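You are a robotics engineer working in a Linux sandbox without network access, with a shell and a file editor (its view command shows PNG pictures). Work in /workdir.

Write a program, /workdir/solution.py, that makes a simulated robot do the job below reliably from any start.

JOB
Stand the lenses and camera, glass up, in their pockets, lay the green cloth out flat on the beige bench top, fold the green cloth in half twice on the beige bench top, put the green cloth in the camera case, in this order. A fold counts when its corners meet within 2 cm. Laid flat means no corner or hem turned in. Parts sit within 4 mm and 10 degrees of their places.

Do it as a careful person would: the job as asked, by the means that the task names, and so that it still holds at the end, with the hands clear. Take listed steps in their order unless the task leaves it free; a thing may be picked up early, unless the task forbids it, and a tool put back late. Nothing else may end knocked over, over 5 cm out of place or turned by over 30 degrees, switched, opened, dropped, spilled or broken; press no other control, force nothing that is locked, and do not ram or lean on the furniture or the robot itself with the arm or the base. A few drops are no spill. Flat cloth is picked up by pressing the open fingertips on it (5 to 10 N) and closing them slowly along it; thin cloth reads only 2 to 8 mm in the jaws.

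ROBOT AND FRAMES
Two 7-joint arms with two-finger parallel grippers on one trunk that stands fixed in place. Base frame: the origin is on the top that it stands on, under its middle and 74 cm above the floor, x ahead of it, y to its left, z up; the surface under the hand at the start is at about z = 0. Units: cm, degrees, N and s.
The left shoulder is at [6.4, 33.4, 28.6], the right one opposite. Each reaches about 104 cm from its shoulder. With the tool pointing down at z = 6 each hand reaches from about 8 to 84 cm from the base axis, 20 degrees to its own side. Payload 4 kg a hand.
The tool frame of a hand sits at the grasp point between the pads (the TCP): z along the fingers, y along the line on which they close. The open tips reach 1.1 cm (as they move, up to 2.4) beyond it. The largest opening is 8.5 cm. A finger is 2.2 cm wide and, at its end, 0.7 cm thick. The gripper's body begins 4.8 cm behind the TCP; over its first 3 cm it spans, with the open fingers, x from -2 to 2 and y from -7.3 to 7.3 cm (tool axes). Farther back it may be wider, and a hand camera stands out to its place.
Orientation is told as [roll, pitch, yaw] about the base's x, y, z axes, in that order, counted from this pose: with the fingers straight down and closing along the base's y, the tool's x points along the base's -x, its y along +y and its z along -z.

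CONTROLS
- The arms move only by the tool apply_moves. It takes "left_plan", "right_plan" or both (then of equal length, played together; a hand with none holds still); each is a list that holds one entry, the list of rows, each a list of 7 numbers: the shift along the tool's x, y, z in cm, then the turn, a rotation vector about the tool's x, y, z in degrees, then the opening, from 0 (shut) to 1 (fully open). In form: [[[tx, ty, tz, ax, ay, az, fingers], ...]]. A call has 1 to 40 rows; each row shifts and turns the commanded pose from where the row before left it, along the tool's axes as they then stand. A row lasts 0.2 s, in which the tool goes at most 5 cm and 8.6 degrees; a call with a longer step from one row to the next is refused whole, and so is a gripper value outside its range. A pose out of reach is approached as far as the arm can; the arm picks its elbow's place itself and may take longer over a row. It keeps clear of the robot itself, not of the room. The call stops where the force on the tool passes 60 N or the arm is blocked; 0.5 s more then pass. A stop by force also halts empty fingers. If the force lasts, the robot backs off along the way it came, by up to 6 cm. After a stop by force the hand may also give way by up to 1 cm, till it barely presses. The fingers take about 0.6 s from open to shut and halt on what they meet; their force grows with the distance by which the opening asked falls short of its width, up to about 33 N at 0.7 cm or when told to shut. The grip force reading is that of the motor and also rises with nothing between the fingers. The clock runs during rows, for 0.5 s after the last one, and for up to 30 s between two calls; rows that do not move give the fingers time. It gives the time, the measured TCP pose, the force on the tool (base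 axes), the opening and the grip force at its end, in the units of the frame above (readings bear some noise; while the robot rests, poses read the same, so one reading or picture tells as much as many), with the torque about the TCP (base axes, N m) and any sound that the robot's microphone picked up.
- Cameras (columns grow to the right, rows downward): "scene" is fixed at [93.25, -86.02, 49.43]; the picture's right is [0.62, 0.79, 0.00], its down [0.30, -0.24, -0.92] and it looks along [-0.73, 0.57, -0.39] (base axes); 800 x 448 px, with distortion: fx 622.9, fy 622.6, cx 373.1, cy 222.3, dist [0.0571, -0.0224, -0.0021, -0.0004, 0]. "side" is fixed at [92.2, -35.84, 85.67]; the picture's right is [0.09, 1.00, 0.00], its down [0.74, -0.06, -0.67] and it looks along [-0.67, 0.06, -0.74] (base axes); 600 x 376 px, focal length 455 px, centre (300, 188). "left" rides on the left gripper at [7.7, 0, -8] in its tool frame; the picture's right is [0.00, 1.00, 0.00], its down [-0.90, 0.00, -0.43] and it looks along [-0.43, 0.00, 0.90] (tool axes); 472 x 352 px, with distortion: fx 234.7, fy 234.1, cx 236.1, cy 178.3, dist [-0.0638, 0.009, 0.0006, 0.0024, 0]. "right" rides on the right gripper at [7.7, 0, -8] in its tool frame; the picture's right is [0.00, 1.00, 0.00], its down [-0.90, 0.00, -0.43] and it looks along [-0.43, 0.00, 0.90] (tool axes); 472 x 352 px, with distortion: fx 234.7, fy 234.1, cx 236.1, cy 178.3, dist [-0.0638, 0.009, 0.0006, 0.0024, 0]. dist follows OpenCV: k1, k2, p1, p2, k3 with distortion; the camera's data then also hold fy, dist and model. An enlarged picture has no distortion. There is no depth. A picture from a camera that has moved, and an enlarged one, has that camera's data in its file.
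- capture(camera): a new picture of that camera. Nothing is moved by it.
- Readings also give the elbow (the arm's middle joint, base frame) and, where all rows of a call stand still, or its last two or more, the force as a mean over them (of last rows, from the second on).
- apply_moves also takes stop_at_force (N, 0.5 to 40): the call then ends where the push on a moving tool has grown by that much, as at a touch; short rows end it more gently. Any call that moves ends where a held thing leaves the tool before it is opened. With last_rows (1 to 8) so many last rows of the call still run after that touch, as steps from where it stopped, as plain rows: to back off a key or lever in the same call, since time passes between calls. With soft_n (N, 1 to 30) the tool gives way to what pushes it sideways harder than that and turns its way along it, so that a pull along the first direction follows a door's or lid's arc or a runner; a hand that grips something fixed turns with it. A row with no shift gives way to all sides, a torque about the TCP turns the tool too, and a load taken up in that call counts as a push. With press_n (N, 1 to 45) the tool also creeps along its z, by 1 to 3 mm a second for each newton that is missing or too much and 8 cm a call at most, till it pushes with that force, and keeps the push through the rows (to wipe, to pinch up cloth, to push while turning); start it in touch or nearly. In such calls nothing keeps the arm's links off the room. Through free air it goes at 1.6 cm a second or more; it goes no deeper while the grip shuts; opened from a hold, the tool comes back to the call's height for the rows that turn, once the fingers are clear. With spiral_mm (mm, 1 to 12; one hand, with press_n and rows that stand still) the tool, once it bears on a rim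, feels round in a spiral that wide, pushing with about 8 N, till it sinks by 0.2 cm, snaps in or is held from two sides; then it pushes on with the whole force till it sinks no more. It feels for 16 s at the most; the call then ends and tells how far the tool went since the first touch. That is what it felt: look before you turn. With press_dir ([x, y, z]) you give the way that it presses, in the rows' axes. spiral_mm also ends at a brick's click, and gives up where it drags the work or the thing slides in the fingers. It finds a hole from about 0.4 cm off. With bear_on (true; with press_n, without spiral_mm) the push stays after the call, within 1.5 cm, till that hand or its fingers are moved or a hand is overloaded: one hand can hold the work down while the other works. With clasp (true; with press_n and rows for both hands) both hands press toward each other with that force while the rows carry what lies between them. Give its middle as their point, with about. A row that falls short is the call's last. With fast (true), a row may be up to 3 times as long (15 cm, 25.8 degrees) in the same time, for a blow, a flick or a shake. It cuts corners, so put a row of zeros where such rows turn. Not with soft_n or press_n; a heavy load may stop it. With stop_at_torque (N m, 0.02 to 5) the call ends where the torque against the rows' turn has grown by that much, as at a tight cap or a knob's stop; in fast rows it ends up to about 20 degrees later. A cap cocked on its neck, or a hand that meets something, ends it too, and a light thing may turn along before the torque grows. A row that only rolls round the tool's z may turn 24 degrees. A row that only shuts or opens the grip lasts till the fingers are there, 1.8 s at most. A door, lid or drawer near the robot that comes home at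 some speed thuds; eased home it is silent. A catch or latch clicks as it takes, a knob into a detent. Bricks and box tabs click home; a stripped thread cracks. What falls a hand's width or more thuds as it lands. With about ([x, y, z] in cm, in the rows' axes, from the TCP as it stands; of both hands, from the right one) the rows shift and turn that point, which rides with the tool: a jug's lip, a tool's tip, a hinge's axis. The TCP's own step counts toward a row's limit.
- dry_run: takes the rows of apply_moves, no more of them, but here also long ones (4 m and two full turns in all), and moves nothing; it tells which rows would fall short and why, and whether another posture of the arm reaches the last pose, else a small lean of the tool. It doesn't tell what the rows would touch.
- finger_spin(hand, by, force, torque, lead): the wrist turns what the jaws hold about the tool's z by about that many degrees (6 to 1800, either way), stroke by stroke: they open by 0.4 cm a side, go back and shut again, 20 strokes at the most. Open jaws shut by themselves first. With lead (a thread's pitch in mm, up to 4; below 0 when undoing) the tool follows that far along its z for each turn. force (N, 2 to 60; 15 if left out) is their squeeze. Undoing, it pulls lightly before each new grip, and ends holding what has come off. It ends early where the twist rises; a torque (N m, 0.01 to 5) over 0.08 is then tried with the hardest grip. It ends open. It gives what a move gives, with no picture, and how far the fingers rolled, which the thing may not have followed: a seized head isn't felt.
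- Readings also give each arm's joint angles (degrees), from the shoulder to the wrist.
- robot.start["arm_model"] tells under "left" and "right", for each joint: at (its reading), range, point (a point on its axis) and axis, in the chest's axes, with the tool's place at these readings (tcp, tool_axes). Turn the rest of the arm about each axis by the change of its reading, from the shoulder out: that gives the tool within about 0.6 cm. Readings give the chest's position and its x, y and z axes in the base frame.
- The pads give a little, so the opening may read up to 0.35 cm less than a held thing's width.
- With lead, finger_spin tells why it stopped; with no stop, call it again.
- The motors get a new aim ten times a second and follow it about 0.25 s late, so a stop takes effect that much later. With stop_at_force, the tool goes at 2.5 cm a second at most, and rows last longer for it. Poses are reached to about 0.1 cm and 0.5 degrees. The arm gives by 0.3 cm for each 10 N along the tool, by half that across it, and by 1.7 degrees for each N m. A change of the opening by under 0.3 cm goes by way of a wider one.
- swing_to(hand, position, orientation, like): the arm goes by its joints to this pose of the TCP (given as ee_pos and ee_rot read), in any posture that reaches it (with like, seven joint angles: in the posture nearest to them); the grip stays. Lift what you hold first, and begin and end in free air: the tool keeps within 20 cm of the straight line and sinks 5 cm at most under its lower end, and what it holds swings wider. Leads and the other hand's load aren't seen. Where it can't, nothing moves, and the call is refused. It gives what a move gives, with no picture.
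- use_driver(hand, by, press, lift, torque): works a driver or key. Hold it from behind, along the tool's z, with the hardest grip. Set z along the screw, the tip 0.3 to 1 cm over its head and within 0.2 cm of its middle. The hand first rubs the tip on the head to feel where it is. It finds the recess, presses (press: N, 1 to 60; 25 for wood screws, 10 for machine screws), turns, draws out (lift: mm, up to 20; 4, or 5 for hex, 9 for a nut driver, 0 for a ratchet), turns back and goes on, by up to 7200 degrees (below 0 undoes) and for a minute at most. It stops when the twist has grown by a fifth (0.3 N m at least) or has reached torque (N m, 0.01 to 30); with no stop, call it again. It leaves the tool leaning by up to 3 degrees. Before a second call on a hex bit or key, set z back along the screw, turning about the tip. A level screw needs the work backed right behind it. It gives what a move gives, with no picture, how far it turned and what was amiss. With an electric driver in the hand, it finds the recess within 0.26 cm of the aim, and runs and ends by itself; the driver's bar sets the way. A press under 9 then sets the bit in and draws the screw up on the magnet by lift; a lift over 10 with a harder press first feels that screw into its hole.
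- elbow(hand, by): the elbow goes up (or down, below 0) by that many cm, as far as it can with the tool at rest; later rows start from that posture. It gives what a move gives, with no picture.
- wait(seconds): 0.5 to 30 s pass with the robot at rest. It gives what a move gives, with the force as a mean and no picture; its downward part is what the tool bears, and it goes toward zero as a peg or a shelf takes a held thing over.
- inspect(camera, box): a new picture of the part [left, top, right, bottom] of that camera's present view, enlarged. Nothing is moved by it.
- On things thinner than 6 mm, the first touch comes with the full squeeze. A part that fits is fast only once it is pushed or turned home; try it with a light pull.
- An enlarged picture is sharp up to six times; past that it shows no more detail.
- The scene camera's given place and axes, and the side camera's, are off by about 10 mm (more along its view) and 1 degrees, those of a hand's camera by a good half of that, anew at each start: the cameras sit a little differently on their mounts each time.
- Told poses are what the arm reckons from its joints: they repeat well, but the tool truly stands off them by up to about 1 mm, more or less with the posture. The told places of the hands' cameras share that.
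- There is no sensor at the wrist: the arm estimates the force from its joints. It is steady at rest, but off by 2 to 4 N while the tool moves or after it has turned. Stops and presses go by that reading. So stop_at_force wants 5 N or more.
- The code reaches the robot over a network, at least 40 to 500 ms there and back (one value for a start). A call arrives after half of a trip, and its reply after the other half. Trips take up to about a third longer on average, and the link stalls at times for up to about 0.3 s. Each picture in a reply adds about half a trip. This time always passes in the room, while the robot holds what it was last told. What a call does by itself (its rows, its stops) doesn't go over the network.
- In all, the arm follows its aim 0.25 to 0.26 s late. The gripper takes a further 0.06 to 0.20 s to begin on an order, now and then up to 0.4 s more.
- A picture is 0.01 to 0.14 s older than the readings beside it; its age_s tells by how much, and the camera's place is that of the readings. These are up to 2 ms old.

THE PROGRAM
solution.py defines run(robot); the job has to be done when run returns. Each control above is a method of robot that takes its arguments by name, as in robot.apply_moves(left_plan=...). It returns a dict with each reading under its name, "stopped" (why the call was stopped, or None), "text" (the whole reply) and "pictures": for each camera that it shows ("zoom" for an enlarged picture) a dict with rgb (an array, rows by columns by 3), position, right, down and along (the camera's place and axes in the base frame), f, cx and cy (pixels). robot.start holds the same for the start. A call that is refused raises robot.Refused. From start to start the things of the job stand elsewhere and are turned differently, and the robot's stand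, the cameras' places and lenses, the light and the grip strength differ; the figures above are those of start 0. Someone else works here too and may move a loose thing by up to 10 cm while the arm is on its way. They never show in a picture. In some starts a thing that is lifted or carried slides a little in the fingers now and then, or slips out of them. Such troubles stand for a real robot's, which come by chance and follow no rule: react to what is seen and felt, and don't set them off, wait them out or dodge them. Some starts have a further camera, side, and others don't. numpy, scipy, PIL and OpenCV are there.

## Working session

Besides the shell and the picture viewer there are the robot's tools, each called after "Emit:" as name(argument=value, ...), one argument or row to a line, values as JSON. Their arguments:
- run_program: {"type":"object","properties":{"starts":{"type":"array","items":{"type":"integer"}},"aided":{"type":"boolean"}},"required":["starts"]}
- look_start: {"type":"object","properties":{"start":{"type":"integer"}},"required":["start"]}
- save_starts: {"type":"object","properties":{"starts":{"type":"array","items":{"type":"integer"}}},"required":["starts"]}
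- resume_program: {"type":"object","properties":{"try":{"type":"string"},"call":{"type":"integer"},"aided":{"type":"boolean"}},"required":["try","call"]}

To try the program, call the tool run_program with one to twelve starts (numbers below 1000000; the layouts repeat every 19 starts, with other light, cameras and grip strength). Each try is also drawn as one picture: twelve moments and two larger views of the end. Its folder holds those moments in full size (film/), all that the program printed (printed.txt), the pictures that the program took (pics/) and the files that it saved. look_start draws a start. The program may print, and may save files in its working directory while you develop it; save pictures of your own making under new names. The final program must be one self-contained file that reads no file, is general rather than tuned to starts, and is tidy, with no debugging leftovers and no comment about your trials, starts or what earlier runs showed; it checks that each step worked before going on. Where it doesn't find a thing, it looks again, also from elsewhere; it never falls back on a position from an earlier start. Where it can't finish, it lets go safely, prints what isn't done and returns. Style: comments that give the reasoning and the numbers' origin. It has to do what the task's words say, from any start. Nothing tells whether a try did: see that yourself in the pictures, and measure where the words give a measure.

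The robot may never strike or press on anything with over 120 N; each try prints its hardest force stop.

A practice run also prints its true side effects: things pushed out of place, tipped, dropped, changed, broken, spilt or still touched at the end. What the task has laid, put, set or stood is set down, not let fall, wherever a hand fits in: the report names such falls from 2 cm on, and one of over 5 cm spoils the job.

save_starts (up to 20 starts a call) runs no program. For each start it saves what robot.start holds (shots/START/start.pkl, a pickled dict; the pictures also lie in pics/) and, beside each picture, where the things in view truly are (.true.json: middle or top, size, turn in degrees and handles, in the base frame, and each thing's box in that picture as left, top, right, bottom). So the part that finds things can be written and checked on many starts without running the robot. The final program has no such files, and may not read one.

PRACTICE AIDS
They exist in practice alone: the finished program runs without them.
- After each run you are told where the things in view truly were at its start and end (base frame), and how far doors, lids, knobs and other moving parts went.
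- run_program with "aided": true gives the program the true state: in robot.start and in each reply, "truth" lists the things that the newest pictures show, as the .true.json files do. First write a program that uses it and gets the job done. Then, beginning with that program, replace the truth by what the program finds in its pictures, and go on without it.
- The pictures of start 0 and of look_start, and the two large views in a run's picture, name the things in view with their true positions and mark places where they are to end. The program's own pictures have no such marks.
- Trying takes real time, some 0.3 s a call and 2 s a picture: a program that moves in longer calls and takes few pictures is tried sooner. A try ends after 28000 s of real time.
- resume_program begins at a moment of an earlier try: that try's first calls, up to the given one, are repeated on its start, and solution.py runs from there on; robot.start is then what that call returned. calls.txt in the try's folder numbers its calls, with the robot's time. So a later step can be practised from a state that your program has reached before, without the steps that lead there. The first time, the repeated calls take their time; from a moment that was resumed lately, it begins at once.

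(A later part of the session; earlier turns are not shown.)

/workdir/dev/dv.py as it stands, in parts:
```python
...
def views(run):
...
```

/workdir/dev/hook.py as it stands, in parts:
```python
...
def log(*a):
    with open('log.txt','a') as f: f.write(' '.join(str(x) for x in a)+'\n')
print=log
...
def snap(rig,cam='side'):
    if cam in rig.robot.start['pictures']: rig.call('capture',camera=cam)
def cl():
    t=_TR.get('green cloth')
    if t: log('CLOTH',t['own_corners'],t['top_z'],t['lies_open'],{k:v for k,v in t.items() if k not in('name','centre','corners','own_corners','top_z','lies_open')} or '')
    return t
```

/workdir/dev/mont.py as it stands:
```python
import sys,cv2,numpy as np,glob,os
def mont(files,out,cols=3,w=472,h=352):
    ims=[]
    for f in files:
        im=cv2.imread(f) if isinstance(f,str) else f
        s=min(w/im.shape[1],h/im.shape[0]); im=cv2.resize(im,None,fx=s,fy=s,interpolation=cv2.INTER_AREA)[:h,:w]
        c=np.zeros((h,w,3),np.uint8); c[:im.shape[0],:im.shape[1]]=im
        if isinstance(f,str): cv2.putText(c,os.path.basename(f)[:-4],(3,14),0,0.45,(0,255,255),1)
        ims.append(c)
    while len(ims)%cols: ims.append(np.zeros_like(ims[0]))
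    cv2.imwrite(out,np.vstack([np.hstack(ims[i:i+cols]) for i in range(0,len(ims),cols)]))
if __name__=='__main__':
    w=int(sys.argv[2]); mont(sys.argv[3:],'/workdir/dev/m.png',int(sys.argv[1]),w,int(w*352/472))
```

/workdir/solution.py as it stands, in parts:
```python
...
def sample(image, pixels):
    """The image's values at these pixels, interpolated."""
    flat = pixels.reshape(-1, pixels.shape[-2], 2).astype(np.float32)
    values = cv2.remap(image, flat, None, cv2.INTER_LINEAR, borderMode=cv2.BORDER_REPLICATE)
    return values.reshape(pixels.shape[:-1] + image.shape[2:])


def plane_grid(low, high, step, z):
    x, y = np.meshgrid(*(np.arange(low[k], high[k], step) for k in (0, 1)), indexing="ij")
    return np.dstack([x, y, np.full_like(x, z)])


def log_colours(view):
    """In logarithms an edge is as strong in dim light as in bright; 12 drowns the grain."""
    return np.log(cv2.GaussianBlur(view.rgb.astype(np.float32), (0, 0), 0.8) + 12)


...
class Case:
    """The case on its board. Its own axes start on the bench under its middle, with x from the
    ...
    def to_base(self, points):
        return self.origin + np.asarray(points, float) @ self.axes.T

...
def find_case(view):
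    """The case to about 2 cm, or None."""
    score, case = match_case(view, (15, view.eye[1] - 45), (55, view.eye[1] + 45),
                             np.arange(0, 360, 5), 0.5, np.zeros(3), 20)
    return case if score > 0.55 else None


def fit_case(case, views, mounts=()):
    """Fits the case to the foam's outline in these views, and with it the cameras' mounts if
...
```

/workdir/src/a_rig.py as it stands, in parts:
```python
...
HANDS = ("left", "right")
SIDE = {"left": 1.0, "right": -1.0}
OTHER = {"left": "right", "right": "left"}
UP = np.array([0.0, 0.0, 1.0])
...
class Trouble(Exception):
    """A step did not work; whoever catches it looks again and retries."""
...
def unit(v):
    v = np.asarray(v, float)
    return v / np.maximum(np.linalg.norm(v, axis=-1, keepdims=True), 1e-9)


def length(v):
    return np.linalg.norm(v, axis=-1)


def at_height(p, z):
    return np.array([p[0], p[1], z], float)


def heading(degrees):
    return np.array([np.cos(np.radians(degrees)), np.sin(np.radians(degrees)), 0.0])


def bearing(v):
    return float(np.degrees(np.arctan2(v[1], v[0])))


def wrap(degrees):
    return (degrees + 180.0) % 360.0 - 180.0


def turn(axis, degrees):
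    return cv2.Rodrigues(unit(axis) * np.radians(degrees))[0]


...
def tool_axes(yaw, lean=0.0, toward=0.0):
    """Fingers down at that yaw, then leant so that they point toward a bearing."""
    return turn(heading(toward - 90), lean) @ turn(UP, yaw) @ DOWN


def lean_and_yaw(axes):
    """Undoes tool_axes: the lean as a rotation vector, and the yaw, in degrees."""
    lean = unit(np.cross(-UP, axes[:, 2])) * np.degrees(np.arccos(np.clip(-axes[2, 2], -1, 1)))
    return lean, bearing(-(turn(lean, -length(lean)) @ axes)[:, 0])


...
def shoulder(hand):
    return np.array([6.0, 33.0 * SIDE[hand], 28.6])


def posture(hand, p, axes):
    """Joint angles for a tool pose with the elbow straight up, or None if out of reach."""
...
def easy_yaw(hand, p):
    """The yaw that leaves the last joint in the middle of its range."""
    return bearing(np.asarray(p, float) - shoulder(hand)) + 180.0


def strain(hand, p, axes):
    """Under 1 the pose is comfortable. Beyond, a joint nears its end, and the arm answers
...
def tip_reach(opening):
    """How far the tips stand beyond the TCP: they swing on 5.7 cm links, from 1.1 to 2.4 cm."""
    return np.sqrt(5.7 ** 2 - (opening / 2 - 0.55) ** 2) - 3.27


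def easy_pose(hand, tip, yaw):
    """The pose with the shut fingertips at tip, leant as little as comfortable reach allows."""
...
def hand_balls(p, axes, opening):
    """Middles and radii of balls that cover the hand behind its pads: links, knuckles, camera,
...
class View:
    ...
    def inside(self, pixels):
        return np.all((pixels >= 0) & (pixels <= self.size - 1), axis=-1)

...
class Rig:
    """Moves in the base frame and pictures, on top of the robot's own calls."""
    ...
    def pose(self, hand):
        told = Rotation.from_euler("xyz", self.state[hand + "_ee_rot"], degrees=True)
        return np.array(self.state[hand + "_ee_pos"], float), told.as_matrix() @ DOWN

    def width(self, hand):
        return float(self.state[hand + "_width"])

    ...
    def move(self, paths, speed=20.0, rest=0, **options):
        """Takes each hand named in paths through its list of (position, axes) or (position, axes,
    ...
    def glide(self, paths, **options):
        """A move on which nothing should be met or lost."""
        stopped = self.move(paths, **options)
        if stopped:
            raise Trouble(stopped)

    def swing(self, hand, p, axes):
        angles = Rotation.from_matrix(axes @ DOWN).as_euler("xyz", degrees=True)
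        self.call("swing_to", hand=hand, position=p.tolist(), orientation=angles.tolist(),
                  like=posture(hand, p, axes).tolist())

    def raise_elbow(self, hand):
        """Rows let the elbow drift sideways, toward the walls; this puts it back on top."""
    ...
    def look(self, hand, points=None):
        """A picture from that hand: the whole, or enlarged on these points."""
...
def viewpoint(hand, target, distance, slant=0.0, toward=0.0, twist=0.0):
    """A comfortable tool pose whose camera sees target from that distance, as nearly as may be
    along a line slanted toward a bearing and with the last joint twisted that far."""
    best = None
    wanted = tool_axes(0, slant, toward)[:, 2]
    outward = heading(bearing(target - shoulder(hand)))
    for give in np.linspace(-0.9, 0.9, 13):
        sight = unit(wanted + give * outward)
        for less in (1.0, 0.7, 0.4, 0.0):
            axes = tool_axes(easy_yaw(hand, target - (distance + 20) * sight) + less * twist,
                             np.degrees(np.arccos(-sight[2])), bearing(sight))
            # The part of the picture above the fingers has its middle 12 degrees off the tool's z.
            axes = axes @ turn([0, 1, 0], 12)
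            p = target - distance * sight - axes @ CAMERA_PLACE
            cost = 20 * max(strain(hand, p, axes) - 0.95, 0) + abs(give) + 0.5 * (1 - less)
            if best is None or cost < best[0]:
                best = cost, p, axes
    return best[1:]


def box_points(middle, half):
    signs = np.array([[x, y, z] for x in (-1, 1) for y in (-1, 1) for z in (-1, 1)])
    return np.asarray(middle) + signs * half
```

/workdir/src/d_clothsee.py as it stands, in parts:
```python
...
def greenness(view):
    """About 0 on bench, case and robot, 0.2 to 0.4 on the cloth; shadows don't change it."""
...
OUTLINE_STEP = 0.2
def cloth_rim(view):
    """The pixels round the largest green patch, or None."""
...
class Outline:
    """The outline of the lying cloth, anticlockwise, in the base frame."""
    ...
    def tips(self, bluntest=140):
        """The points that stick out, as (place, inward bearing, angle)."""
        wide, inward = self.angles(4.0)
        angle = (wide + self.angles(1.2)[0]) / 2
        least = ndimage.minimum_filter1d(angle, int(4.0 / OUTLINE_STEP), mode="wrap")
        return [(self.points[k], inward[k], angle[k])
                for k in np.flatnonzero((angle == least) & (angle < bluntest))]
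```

View /workdir/dev/m.png

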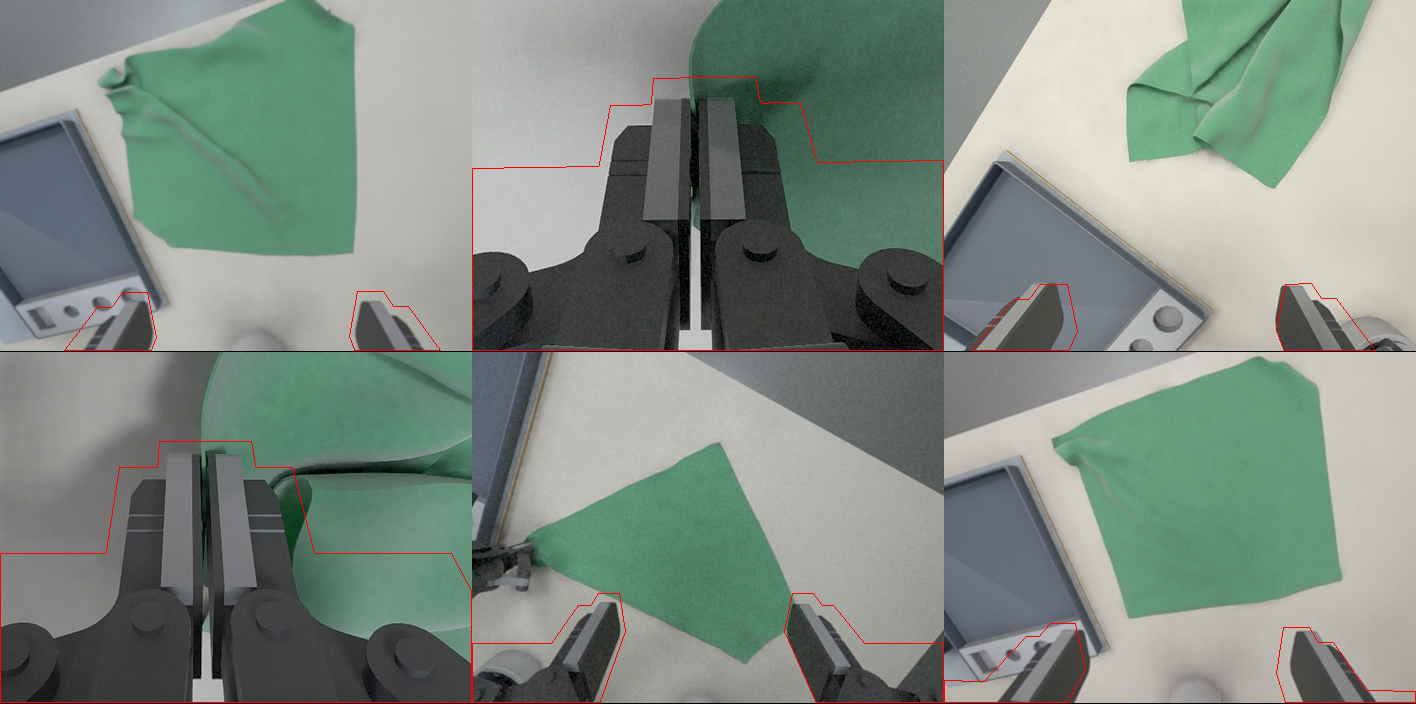

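```bash
cd /workdir && sed -i 's/has its middle 12 degrees off/has its middle 18 degrees off/; s/axes = axes @ turn(\[0, 1, 0\], 12)/axes = axes @ turn([0, 1, 0], 18)/' src/a_rig.py && python3 - <<'E'
s=open('src/d_clothsee.py').read()
s+='''
    def corners(self):
        """The four corners of a cloth that lies about square to the bench: near left, near right,
        far right, far left. Each is where its two hems would meet; also gives how far the cloth
        stays from that point, which is more than a few mm if the corner is turned in."""
        (_, _), _, slant = cv2.minAreaRect(self.points[:, :2].astype(np.float32))
        slant = (slant + 45) % 90 - 45
        stretch = np.arange(2.5 / OUTLINE_STEP, 9.0 / OUTLINE_STEP).astype(int)
        corners = []
        for diagonal in (135, 225, 315, 45):
            tip = np.argmax(self.points @ heading(slant + diagonal))
            normals, offsets = [], []
            for way in (-1, 1):
                hem = self.points[(tip + way * stretch) % len(self.points), :2]
                normals.append(np.linalg.svd(hem - hem.mean(axis=0))[2][1])
                offsets.append(normals[-1] @ hem.mean(axis=0))
            corners.append(at_height(np.linalg.lstsq(normals, offsets, rcond=None)[0], 0))
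        corners = np.array(corners)
        return corners, length(corners[:, None] - self.points).min(axis=1)

    def waviness(self, corners):
        """How far the outline strays from the straight lines between these corners."""
        polygon = corners[:, :2].astype(np.float32)
        return max(abs(cv2.pointPolygonTest(polygon, (x, y), True)) for x, y, _ in self.points[::3])


def front_edge(view, y):
    """The x at which the pale bench ends and the darker floor shows, or None."""
    grid = plane_grid((45, y - 25), (75, y + 25), 0.2, 0)
    pixels = view.pixels(grid)
    blue = sample(log_colours(view)[..., 2], pixels)
    usable = view.inside(pixels) & (sample(ndimage.maximum_filter(greenness(view), 5), pixels) < 0.075)
    usable = usable[:-6] & usable[6:]
    drop = ((blue[:-6] - blue[6:]) * usable).sum(axis=1) / np.maximum(usable.sum(axis=1), 120)
    return grid[drop.argmax() + 3, 0, 0] if drop.max() > 0.2 else None
'''
open('src/d_clothsee.py','w').write(s)
E
cat >> dev/hook.py <<'E'
_LAY={0: [27.1, -67.5], 1: [28.1, -77.1], 2: [24.6, -73.0], 3: [23.2, -37.6], 4: [26.1, -71.9], 5: [21.8, -78.6], 6: [28.1, -74.6], 7: [28.6, -42.7], 8: [22.5, -44.7], 9: [24.8, -38.3], 10: [24.9, -75.2], 11: [27.0, -72.6], 12: [28.9, -43.8], 13: [28.2, -78.8], 14: [22.5, -39.7], 15: [24.3, -77.2], 16: [18.4, -73.6], 17: [23.0, -74.4], 18: [18.5, -43.6]}
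def layout():
    c=_TR['green cloth']['centre'][:2]
    return min(_LAY,key=lambda k:length(np.subtract(_LAY[k],c)))
E
cat > dev/exp4.py <<'E'

def start_up(rig):
    for t in rig.robot.start.get('truth',[]):
        if 'centre' in t: _TR[t['name']]=t
    rig.swing('right',np.array([40,-45,40.]),tool_axes(180)); rig.swing('left',np.array([43,12,40.]),tool_axes(180))
    v0=rig.look('left'); vr=rig.look('right'); case=find_case(v0); vs=[v0]
    strip=case.to_base([Case.POCKET_X,0,3.3])
    for h in HANDS:
        out=bearing(strip-shoulder(h))
        for (d,sl,to,tw),o in zip(((24,22,out+90,-70),(34,0,0,0),(24,22,out-90,70)),(8.5,8.5,4.0)):
            rig.glide({h:[(*viewpoint(h,strip,d,sl,to,tw),o)]},rest=3); vs.append(rig.look(h,case.strip()))
            if d!=34: p,a=rig.pose(h); rig.look(h,p+box_points([0,0,0.5],[1.2,o/2+1.8,2.0])@a.T)
        if h=='left': rig.glide({h:[(np.array([40,case.pose[1]+32,35.]),tool_axes(180),8.5)]}); rig.raise_elbow(h)
    case,e=fit_case(case,vs,[rig.mount[h] for h in HANDS]); log('CASE',case.pose,e,rig.mount)
    return case,vr

def tip_of(rig,h):
    p,a=rig.pose(h); return p+tip_reach(0)*a[:,2]
def yaw_of(rig,h): return lean_and_yaw(rig.pose(h)[1])[1]
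def gap(a,b): return (length(a[0][:,None]-b[0])-a[1][:,None]-b[1]).min()
def pinch_pose(rig,hand,edge,inward,bite,opening,offs,flips):
    best=None; other=hand_balls(*rig.pose(OTHER[hand]),rig.width(OTHER[hand]))
    for off in offs:
        for flip in flips:
            for tilt in np.arange(-52,53,4):
                way=inward+off
                axes=turn(heading(way-90),2)@turn(heading(way),tilt)@tool_axes(way+flip)
                low=np.array([-np.clip(axes[2,0]*5,-0.7,0.7),0,tip_reach(opening)])
                p=edge+heading(way)*(bite-opening/2)-axes@low; p[2]=-axes[2,2]*tip_reach(opening)+1.1*abs(axes[2,0])
                s=strain(hand,p,axes); s2=strain(hand,p+6*UP,axes)
                c=300*max(max(s,s2)-0.97,0)+abs(off)/4+abs(tilt)/2+2*s+(50 if axes[2,0]<-0.42 else 0)+10*max(2.5-gap(other,hand_balls(p,axes,opening)),0)
                if best is None or c<best[0]: best=c,p,axes,way,off,tilt,s
    log('pinch',hand,edge,'inward %.0f off %d tilt %d strain %.2f'%(inward,*best[4:]))
    return best[1:4]
def pinch(rig,hand,edge,inward,bite,offs=(0,),flips=(90,-90),spare=1.3):
    opening=bite+spare
    p,axes,way=pinch_pose(rig,hand,edge,inward,bite,opening,offs,flips)
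    rig.glide({hand:[(p+7*UP,axes,opening)]}); rig.raise_elbow(hand); rig.glide({hand:[(p+0.7*UP,axes)]},speed=12)
    down=(axes.T@-UP).tolist()
    rig.move({hand:[rig.pose(hand)]},rest=2,press_n=7,press_dir=down)
    p,axes=rig.pose(hand)
    rig.move({hand:[(p+heading(way)*opening/2-(tip_reach(0)-tip_reach(opening))*axes[:,2],axes,0.0)]},speed=3.5,rest=1,press_n=7,press_dir=down)
    p,axes=rig.pose(hand)
    rig.move({hand:[(p+0.8*UP,axes)]},speed=10,rest=1)
    p,axes=rig.pose(hand)
    rig.look(hand,box_points(p+axes[:,2]*1.5,3)); cl()
    ok=rig.width(hand)>0.04
    log('PINCH bite',bite,'ok' if ok else 'MISS',rig.width(hand),'tip',tip_of(rig,hand))
    if not ok: rig.move({hand:[(p+7*UP,axes)]})
    return ok
def pinch2(rig,hand,edge,inward,bite,**k):
    for more in (0,1.0,2.0):
        if pinch(rig,hand,edge,inward,bite+more,**k): return bite+more
    raise Trouble('no pinch')
def see(rig,hand,middle,dist=38,square=False):
    rig.glide({hand:[(*viewpoint(hand,middle,dist,twist=square*wrap(180-easy_yaw(hand,middle))),8.5)]},rest=1)
    v=rig.look(hand); cl()
    return Outline(v,cloth_rim(v))
def release(rig,hands,w=3.5):
    rig.move({h:[(*rig.pose(h),w)] for h in hands},speed=10,rest=1)
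    rig.move({h:[easy_pose(h,tip_of(rig,h)+9*UP,yaw_of(rig,h))] for h in hands},speed=15)
def carry(rig,ways,speed=15,**k):
    rig.glide({h:[easy_pose(h,np.array(t,float),y) for t,y in w] for h,w in ways.items()},speed=speed,**k)
def fold(rig,ends,yaws,h_rel):
    ways={}
    for h in HANDS:
        a=tip_of(rig,h); b=at_height(ends[h],h_rel); L=length((b-a)[:2])/2; y0=yaw_of(rig,h)
        ways[h]=[(a+(b-a)*s+UP*np.sin(t)*(0.8*L-(a[2]+b[2])/2),y0+s*yaws[h]) for t in np.linspace(0,np.pi,9)[1:] for s in [(1-np.cos(t))/2]]
    carry(rig,ways,speed=12,rest=1); snap(rig,'scene'); cl(); log('tips',[tip_of(rig,h) for h in HANDS])

def run(robot):
    rig=Rig(robot); case,vr=start_up(rig)
    i={0:0,1:1,3:2,2:3,4:4,7:5,5:6,6:7,8:8,10:9,11:10,9:11}[layout()]
    BITE=(1.6,2.3,3.0)[(i+i//3)%3]; HREL=(1.0,2.5)[i%2]; F2='acde'[i//3]
    log('VARIANT bite',BITE,'h',HREL,'fold2',F2)
    yL=min(case.pose[1]-12-2,-17); mid=np.array([40,yL-17.5,0])
    def survey(name,m=mid,dist=46):
        rig.glide({'left':[(np.array([40,yL+30,30.]),tool_axes(140),8.5)]}); rig.raise_elbow('left')
        o=see(rig,'right',m,dist,True); c,g=o.corners()
        log('SURVEY',name,'area %.0f'%o.area,c[:,:2].round(1).tolist(),'gaps',g,'sides',length(c-np.roll(c,-1,0)),'wav %.2f'%o.waviness(c),'edge',front_edge(o.view,m[1]))
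        return o,c,g
    heap=Outline(vr,cloth_rim(vr)).middle
    def grab(h,middle,score):
        for k in range(3):
            o=see(rig,h,middle); tips=o.tips(); log('tips',[(t[0][:2].round(1).tolist(),round(t[2])) for t in tips])
            t=max(tips,key=lambda t:score(t,o))
            if pinch(rig,h,t[0],t[1],3.0+0.7*k,offs=(0,20,-20,40,-40),spare=1.6): return
        raise Trouble('no pinch')
    def spread(ins,yaws,x_end,h_end,feel):
        ys={'left':yL-ins,'right':yL-35+ins}
        def both(way,less=0,**k): carry(rig,{h:[((x,ys[h]-SIDE[h]*less,z),yaws[h]) for x,z in way] for h in HANDS},**k)
        both([(48,22),(58,37)],less=2 if feel else 0.3)
        if feel:
            log('STRETCH',rig.move({h:[easy_pose(h,np.array([58,ys[h]+SIDE[h]*1.0,37]),yaws[h])] for h in HANDS},speed=2,stop_at_force=6)); cl()
            d=length(tip_of(rig,'left')-tip_of(rig,'right')); log('span',d); ins=(35-d)/2+0.4; ys={'left':yL-ins,'right':yL-35+ins}
        both([(62,37)],rest=2); snap(rig,'scene'); cl()
        both([(62,12),(58,6),(x_end+8,5),(x_end,h_end)]); snap(rig,'scene'); cl()
    for attempt in range(2):
        grab('right',heap,lambda t,o:length(t[0]-o.middle)-t[2]/10+0.3*t[0][0])
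        p=tip_of(rig,'right'); T=np.array([38,yL-2,0.])
        lv=viewpoint('left',T+12*UP,38,65,-80)
        rig.glide({'right':[easy_pose('right',np.array([p[0],p[1]+5,33]),160),easy_pose('right',T+46*UP,180)],'left':[rig.pose('left'),lv]},rest=3)
        v=rig.look('left'); cl()
        rays=v.rays(cloth_rim(v)); n=unit(at_height(T-v.eye,0)); P=v.eye+rays*((T-v.eye)@n/(rays@n))[:,None]
        low=P[P[:,2].argmin()]; hang=46-low[2]; log('low',low,'hang',hang)
        carry(rig,{'right':[(T+(hang+1)*UP,180),(T+[0,-0.6*hang,0.5*hang],180),(T+[0,-hang-4,3.5],160)]})
        grab('left',T+[0,-10,0],lambda t,o:length(t[0]-tip_of(rig,'right'))-t[2]/20)
        d=length(tip_of(rig,'left')-tip_of(rig,'right')); log('span',d)
        yaws={h:yaw_of(rig,h) for h in HANDS}
        lim=lambda h,y:easy_yaw(h,mid+[0,16*SIDE[h],0])+np.clip(wrap(y-easy_yaw(h,mid+[0,16*SIDE[h],0])),-85,85)
        yaws={h:lim(h,yaws[h]) for h in HANDS}; ys={'left':yL-2,'right':yL-2-d}
        carry(rig,{h:[((x,ys[h],z),yaws[h]) for x,z in [(48,22),(61,35)]] for h in HANDS},rest=2); snap(rig,'scene'); cl()
        carry(rig,{h:[((x,ys[h],z),yaws[h]) for x,z in [(61,12),(57,6),(23,3)]] for h in HANDS})
        release(rig,['right'],5)
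        grab('right',np.array([42,yL-20,0.]),lambda t,o:t[0][0]-t[2]/20)
        a,b=tip_of(rig,'left'),tip_of(rig,'right'); log('span',length(a-b))
        rot=wrap(-90-bearing(b-a)); yaws={'right':lim('right',yaw_of(rig,'right')+rot),'left':lim('left',yaws['left']-45)}
        spread(2.2,yaws,23,2.0,True); release(rig,HANDS,5)
        o,c,g=survey('rough'); heap=o.middle
        if g[2:].max()<1.0 and 32.5<length(c[2]-c[3])<36.5: break
    else: return
    def hem(a,b,bite):
        along=unit(b-a); inward=bearing(along)+90
        if heading(inward)@(o.middle-a)<0: inward+=180
        flip=wrap(90-inward); flip=90*np.sign(flip)
        return {h:pinch2(rig,h,e,inward,bite,flips=(flip,)) for h,e in (('right',b-1.6*along),('left',a+1.6*along))}
    hem(c[3],c[2],BITE)
    spread(1.75,{h:90 for h in HANDS},21.5+BITE,HREL,False); release(rig,HANDS)
    o,c,g=survey('flat')
    b=hem(c[0],c[1],BITE); u=unit(c[2]-c[3]); w=unit(c[3]-c[0]+c[2]-c[1])
    fold(rig,{'left':c[3]+1.6*u-b['left']*w,'right':c[2]-1.6*u-b['right']*w},{h:0 for h in HANDS},HREL); release(rig,HANDS)
    o,c,g=survey('fold1',mid+[7,0,0],34)
    for k in (2,3): rig.look('right',box_points(c[k],[5,5,0]))
    B2=BITE+0.7
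    s0,f0,s1,f1=(c[1],c[2],c[0],c[3]) if F2=='e' else (c[0],c[3],c[1],c[2])
    go=unit(f1-f0+s1-s0); ac=unit(f0-s0); G=bearing(go); sg=np.sign(go[1])
    br=pinch2(rig,'right',f0-1.8*ac,G,B2,flips=(90*sg,),spare=1.8)
    if F2=='a': bl=pinch2(rig,'left',s0+1.6*ac,G,B2,flips=(90*sg,),spare=1.8); end=s1+1.6*ac-bl*go; dy=-30
    if F2=='c': bl=pinch2(rig,'left',s0,G+45,B2+0.7,flips=(-90,)); end=s1+0.7*bl*(ac-go); dy=-90
    if F2=='d': bl=pinch2(rig,'left',s0+1.6*go,G+90,BITE,flips=(90,)); end=s1+bl*ac-1.6*go; dy=-60
    if F2=='e': bl=pinch2(rig,'left',s0+0.8*go,G-68,BITE,flips=(90,)); end=s1+0.93*bl*ac-(0.8+0.37*bl)*go; dy=100
    fold(rig,{'left':end,'right':f1-1.8*ac-br*go},{'left':dy,'right':0},HREL+0.3); release(rig,HANDS)
    o,c,g=survey('fold2',(s1+f1)/2-8.7*go,26)
    # transfer by the edge that faces the case
    bay=case.to_base([3.4,0,1.3]); ac=unit(c[3]-c[0]); G=bearing(ac)-90; B3=B2+0.7
    if F2=='e':
        bs={h:pinch2(rig,h,e,G,B3,flips=(-90,),spare=1.8) for h,e in (('right',c[3]-2*ac),('left',c[0]+2*ac))}
    elif i%3==0:
        bs={'right':pinch2(rig,'right',c[3]-2*ac,G,B3,flips=(-90,)),'left':pinch2(rig,'left',c[0]+2.5*heading(G),G+90,B2,flips=(90,))}
    else: bs={'right':pinch2(rig,'right',(c[3]+c[0])/2,G,B3,flips=(-90,))}
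    ways={}
    for h in bs:
        a=tip_of(rig,h); e=at_height(a-c.mean(0)+bay,1.3+HREL+0.3); y=yaw_of(rig,h)
        ways[h]=[(at_height(a+[0,3,0],7),y),(at_height(e-[0,20,0],9),y),(at_height(e-[0,4,0],7),y),(e+[0,0.8,0],y)]
    carry(rig,{h:w[:2] for h,w in ways.items()},speed=10); snap(rig,'scene'); cl()
    carry(rig,{h:w[2:] for h,w in ways.items()},speed=10); snap(rig,'scene'); cl()
    release(rig,list(bs))
    rig.glide({'left':[(np.array([42,case.pose[1]+32,30.]),tool_axes(170),8.5)]})
    see(rig,'right',bay,30,True); log('END')
E
cat src/*.py dev/hook.py dev/exp4.py > solution.py && python3 -c "
exec(open('solution.py').read())
import sys
P=lambda *a:sys.stdout.write(' '.join(map(str,a))+'\n')
for h,t,y in [('left',(62,-25,37),90),('left',(62,-25,12),90),('left',(23,-25,2),90),('right',(62,-56,37),90),('right',(23,-56,2),90),('right',(23,-50,2),90),('left',(40,-55,2),150),('right',(38,-25,46),180),('right',(61,-70,35),180),('right',(40,28,3),180),('left',(33,28,3),180)]:
    p,a=easy_pose(h,np.array(t,float),y); P(h,t,round(length(lean_and_yaw(a)[0])),round(strain(h,p,a),2),posture(h,p,a))
for m in ([40,-40.5,0],[40,-34.5,0]):
    m=np.array(m,float); p,a=viewpoint('right',m,46,twist=wrap(180-easy_yaw('right',m))); P(p,lean_and_yaw(a),strain('right',p,a))
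"; cd dev; python3 -c "
from dv import *
for s in (0,3,4,5,7,13):
    V=views(f'007_start{s}'); v=V[max(V)]; o=Outline(v,cloth_rim(v)); c,g=o.corners(); print(c[:,:2].round(1).tolist(),g,o.waviness(c),front_edge(v,o.middle[1]))
"
```

```text
left (62, -25, 37) 35 0.87 [46.01 47.25  0.   29.6  -0.   68.15 43.99]
left (62, -25, 12) 20 0.83 [46.01 64.5   0.   31.69 -0.   63.81 43.99]
left (23, -25, 2) 20 0.92 [73.66 45.25  0.   97.21  0.   17.54 16.34]
right (62, -56, 37) 5 0.87 [-22.33  41.51   0.    29.73   0.   103.76 -67.67]
right (23, -56, 2) 2 0.92 [-53.53  29.39   0.   133.2    0.    19.91 -36.47]
right (23, -50, 2) 12 0.88 [-45.    31.38   0.   131.32  -0.    29.8  -45.  ]
left (40, -55, 2) 45 0.84 [ 68.88  79.09   0.    31.38   0.    24.53 -38.88]
right (38, -25, 46) 0 0.92 [ 14.04   3.85   0.    69.97  -0.   106.18 -14.04]
right (61, -70, 35) 13 0.83 [-33.93  43.1    0.    31.73  -0.    92.68  33.93]
right (40, 28, 3) 0 0.78 [ 60.87  69.     0.    34.51  -0.    76.49 -60.87]
left (33, 28, 3) 5 0.9 [ 10.49  27.98   0.   132.26   0.    24.76 -10.49]
[ 40.42 -41.66  36.32] (array([ 1.79, -9.67,  0.  ]), 179.7117382582692) 0.9107912283339702
[ 40.54 -34.74  36.33] (array([ 0.37, -9.48,  0.  ]), 179.9410344029034) 0.9452391169184822
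[[30.9, -24.5], [21.0, -53.7], [52.9, -58.4], [55.1, -26.1]] [0.58 0.44 0.62 0.44] 3.4562383903171656 57.80000000000018
[[23.1, 2.8], [23.0, -33.4], [56.6, -27.3], [55.8, 4.0]] [0.18 0.5  2.04 2.96] 3.1986538783748872 57.80000000000018
[[25.0, -25.7], [23.4, -61.1], [54.5, -58.8], [53.6, -25.7]] [0.27 0.01 2.07 0.11] 1.6562449888772337 57.80000000000018
[[28.9, -26.5], [19.2, -59.5], [54.9, -57.2], [56.9, -25.5]] [0.13 0.19 1.44 2.81] 5.153140095460191 57.80000000000018
[[25.4, 5.9], [22.5, -30.1], [55.1, -27.8], [54.0, 1.4]] [0.3  0.32 0.59 0.17] 1.7759563746797535 57.60000000000018
[[21.7, -26.7], [19.7, -61.0], [55.3, -58.1], [57.4, -27.9]] [0.41 0.19 1.4  2.15] 4.800402225639595 57.400000000000176
```

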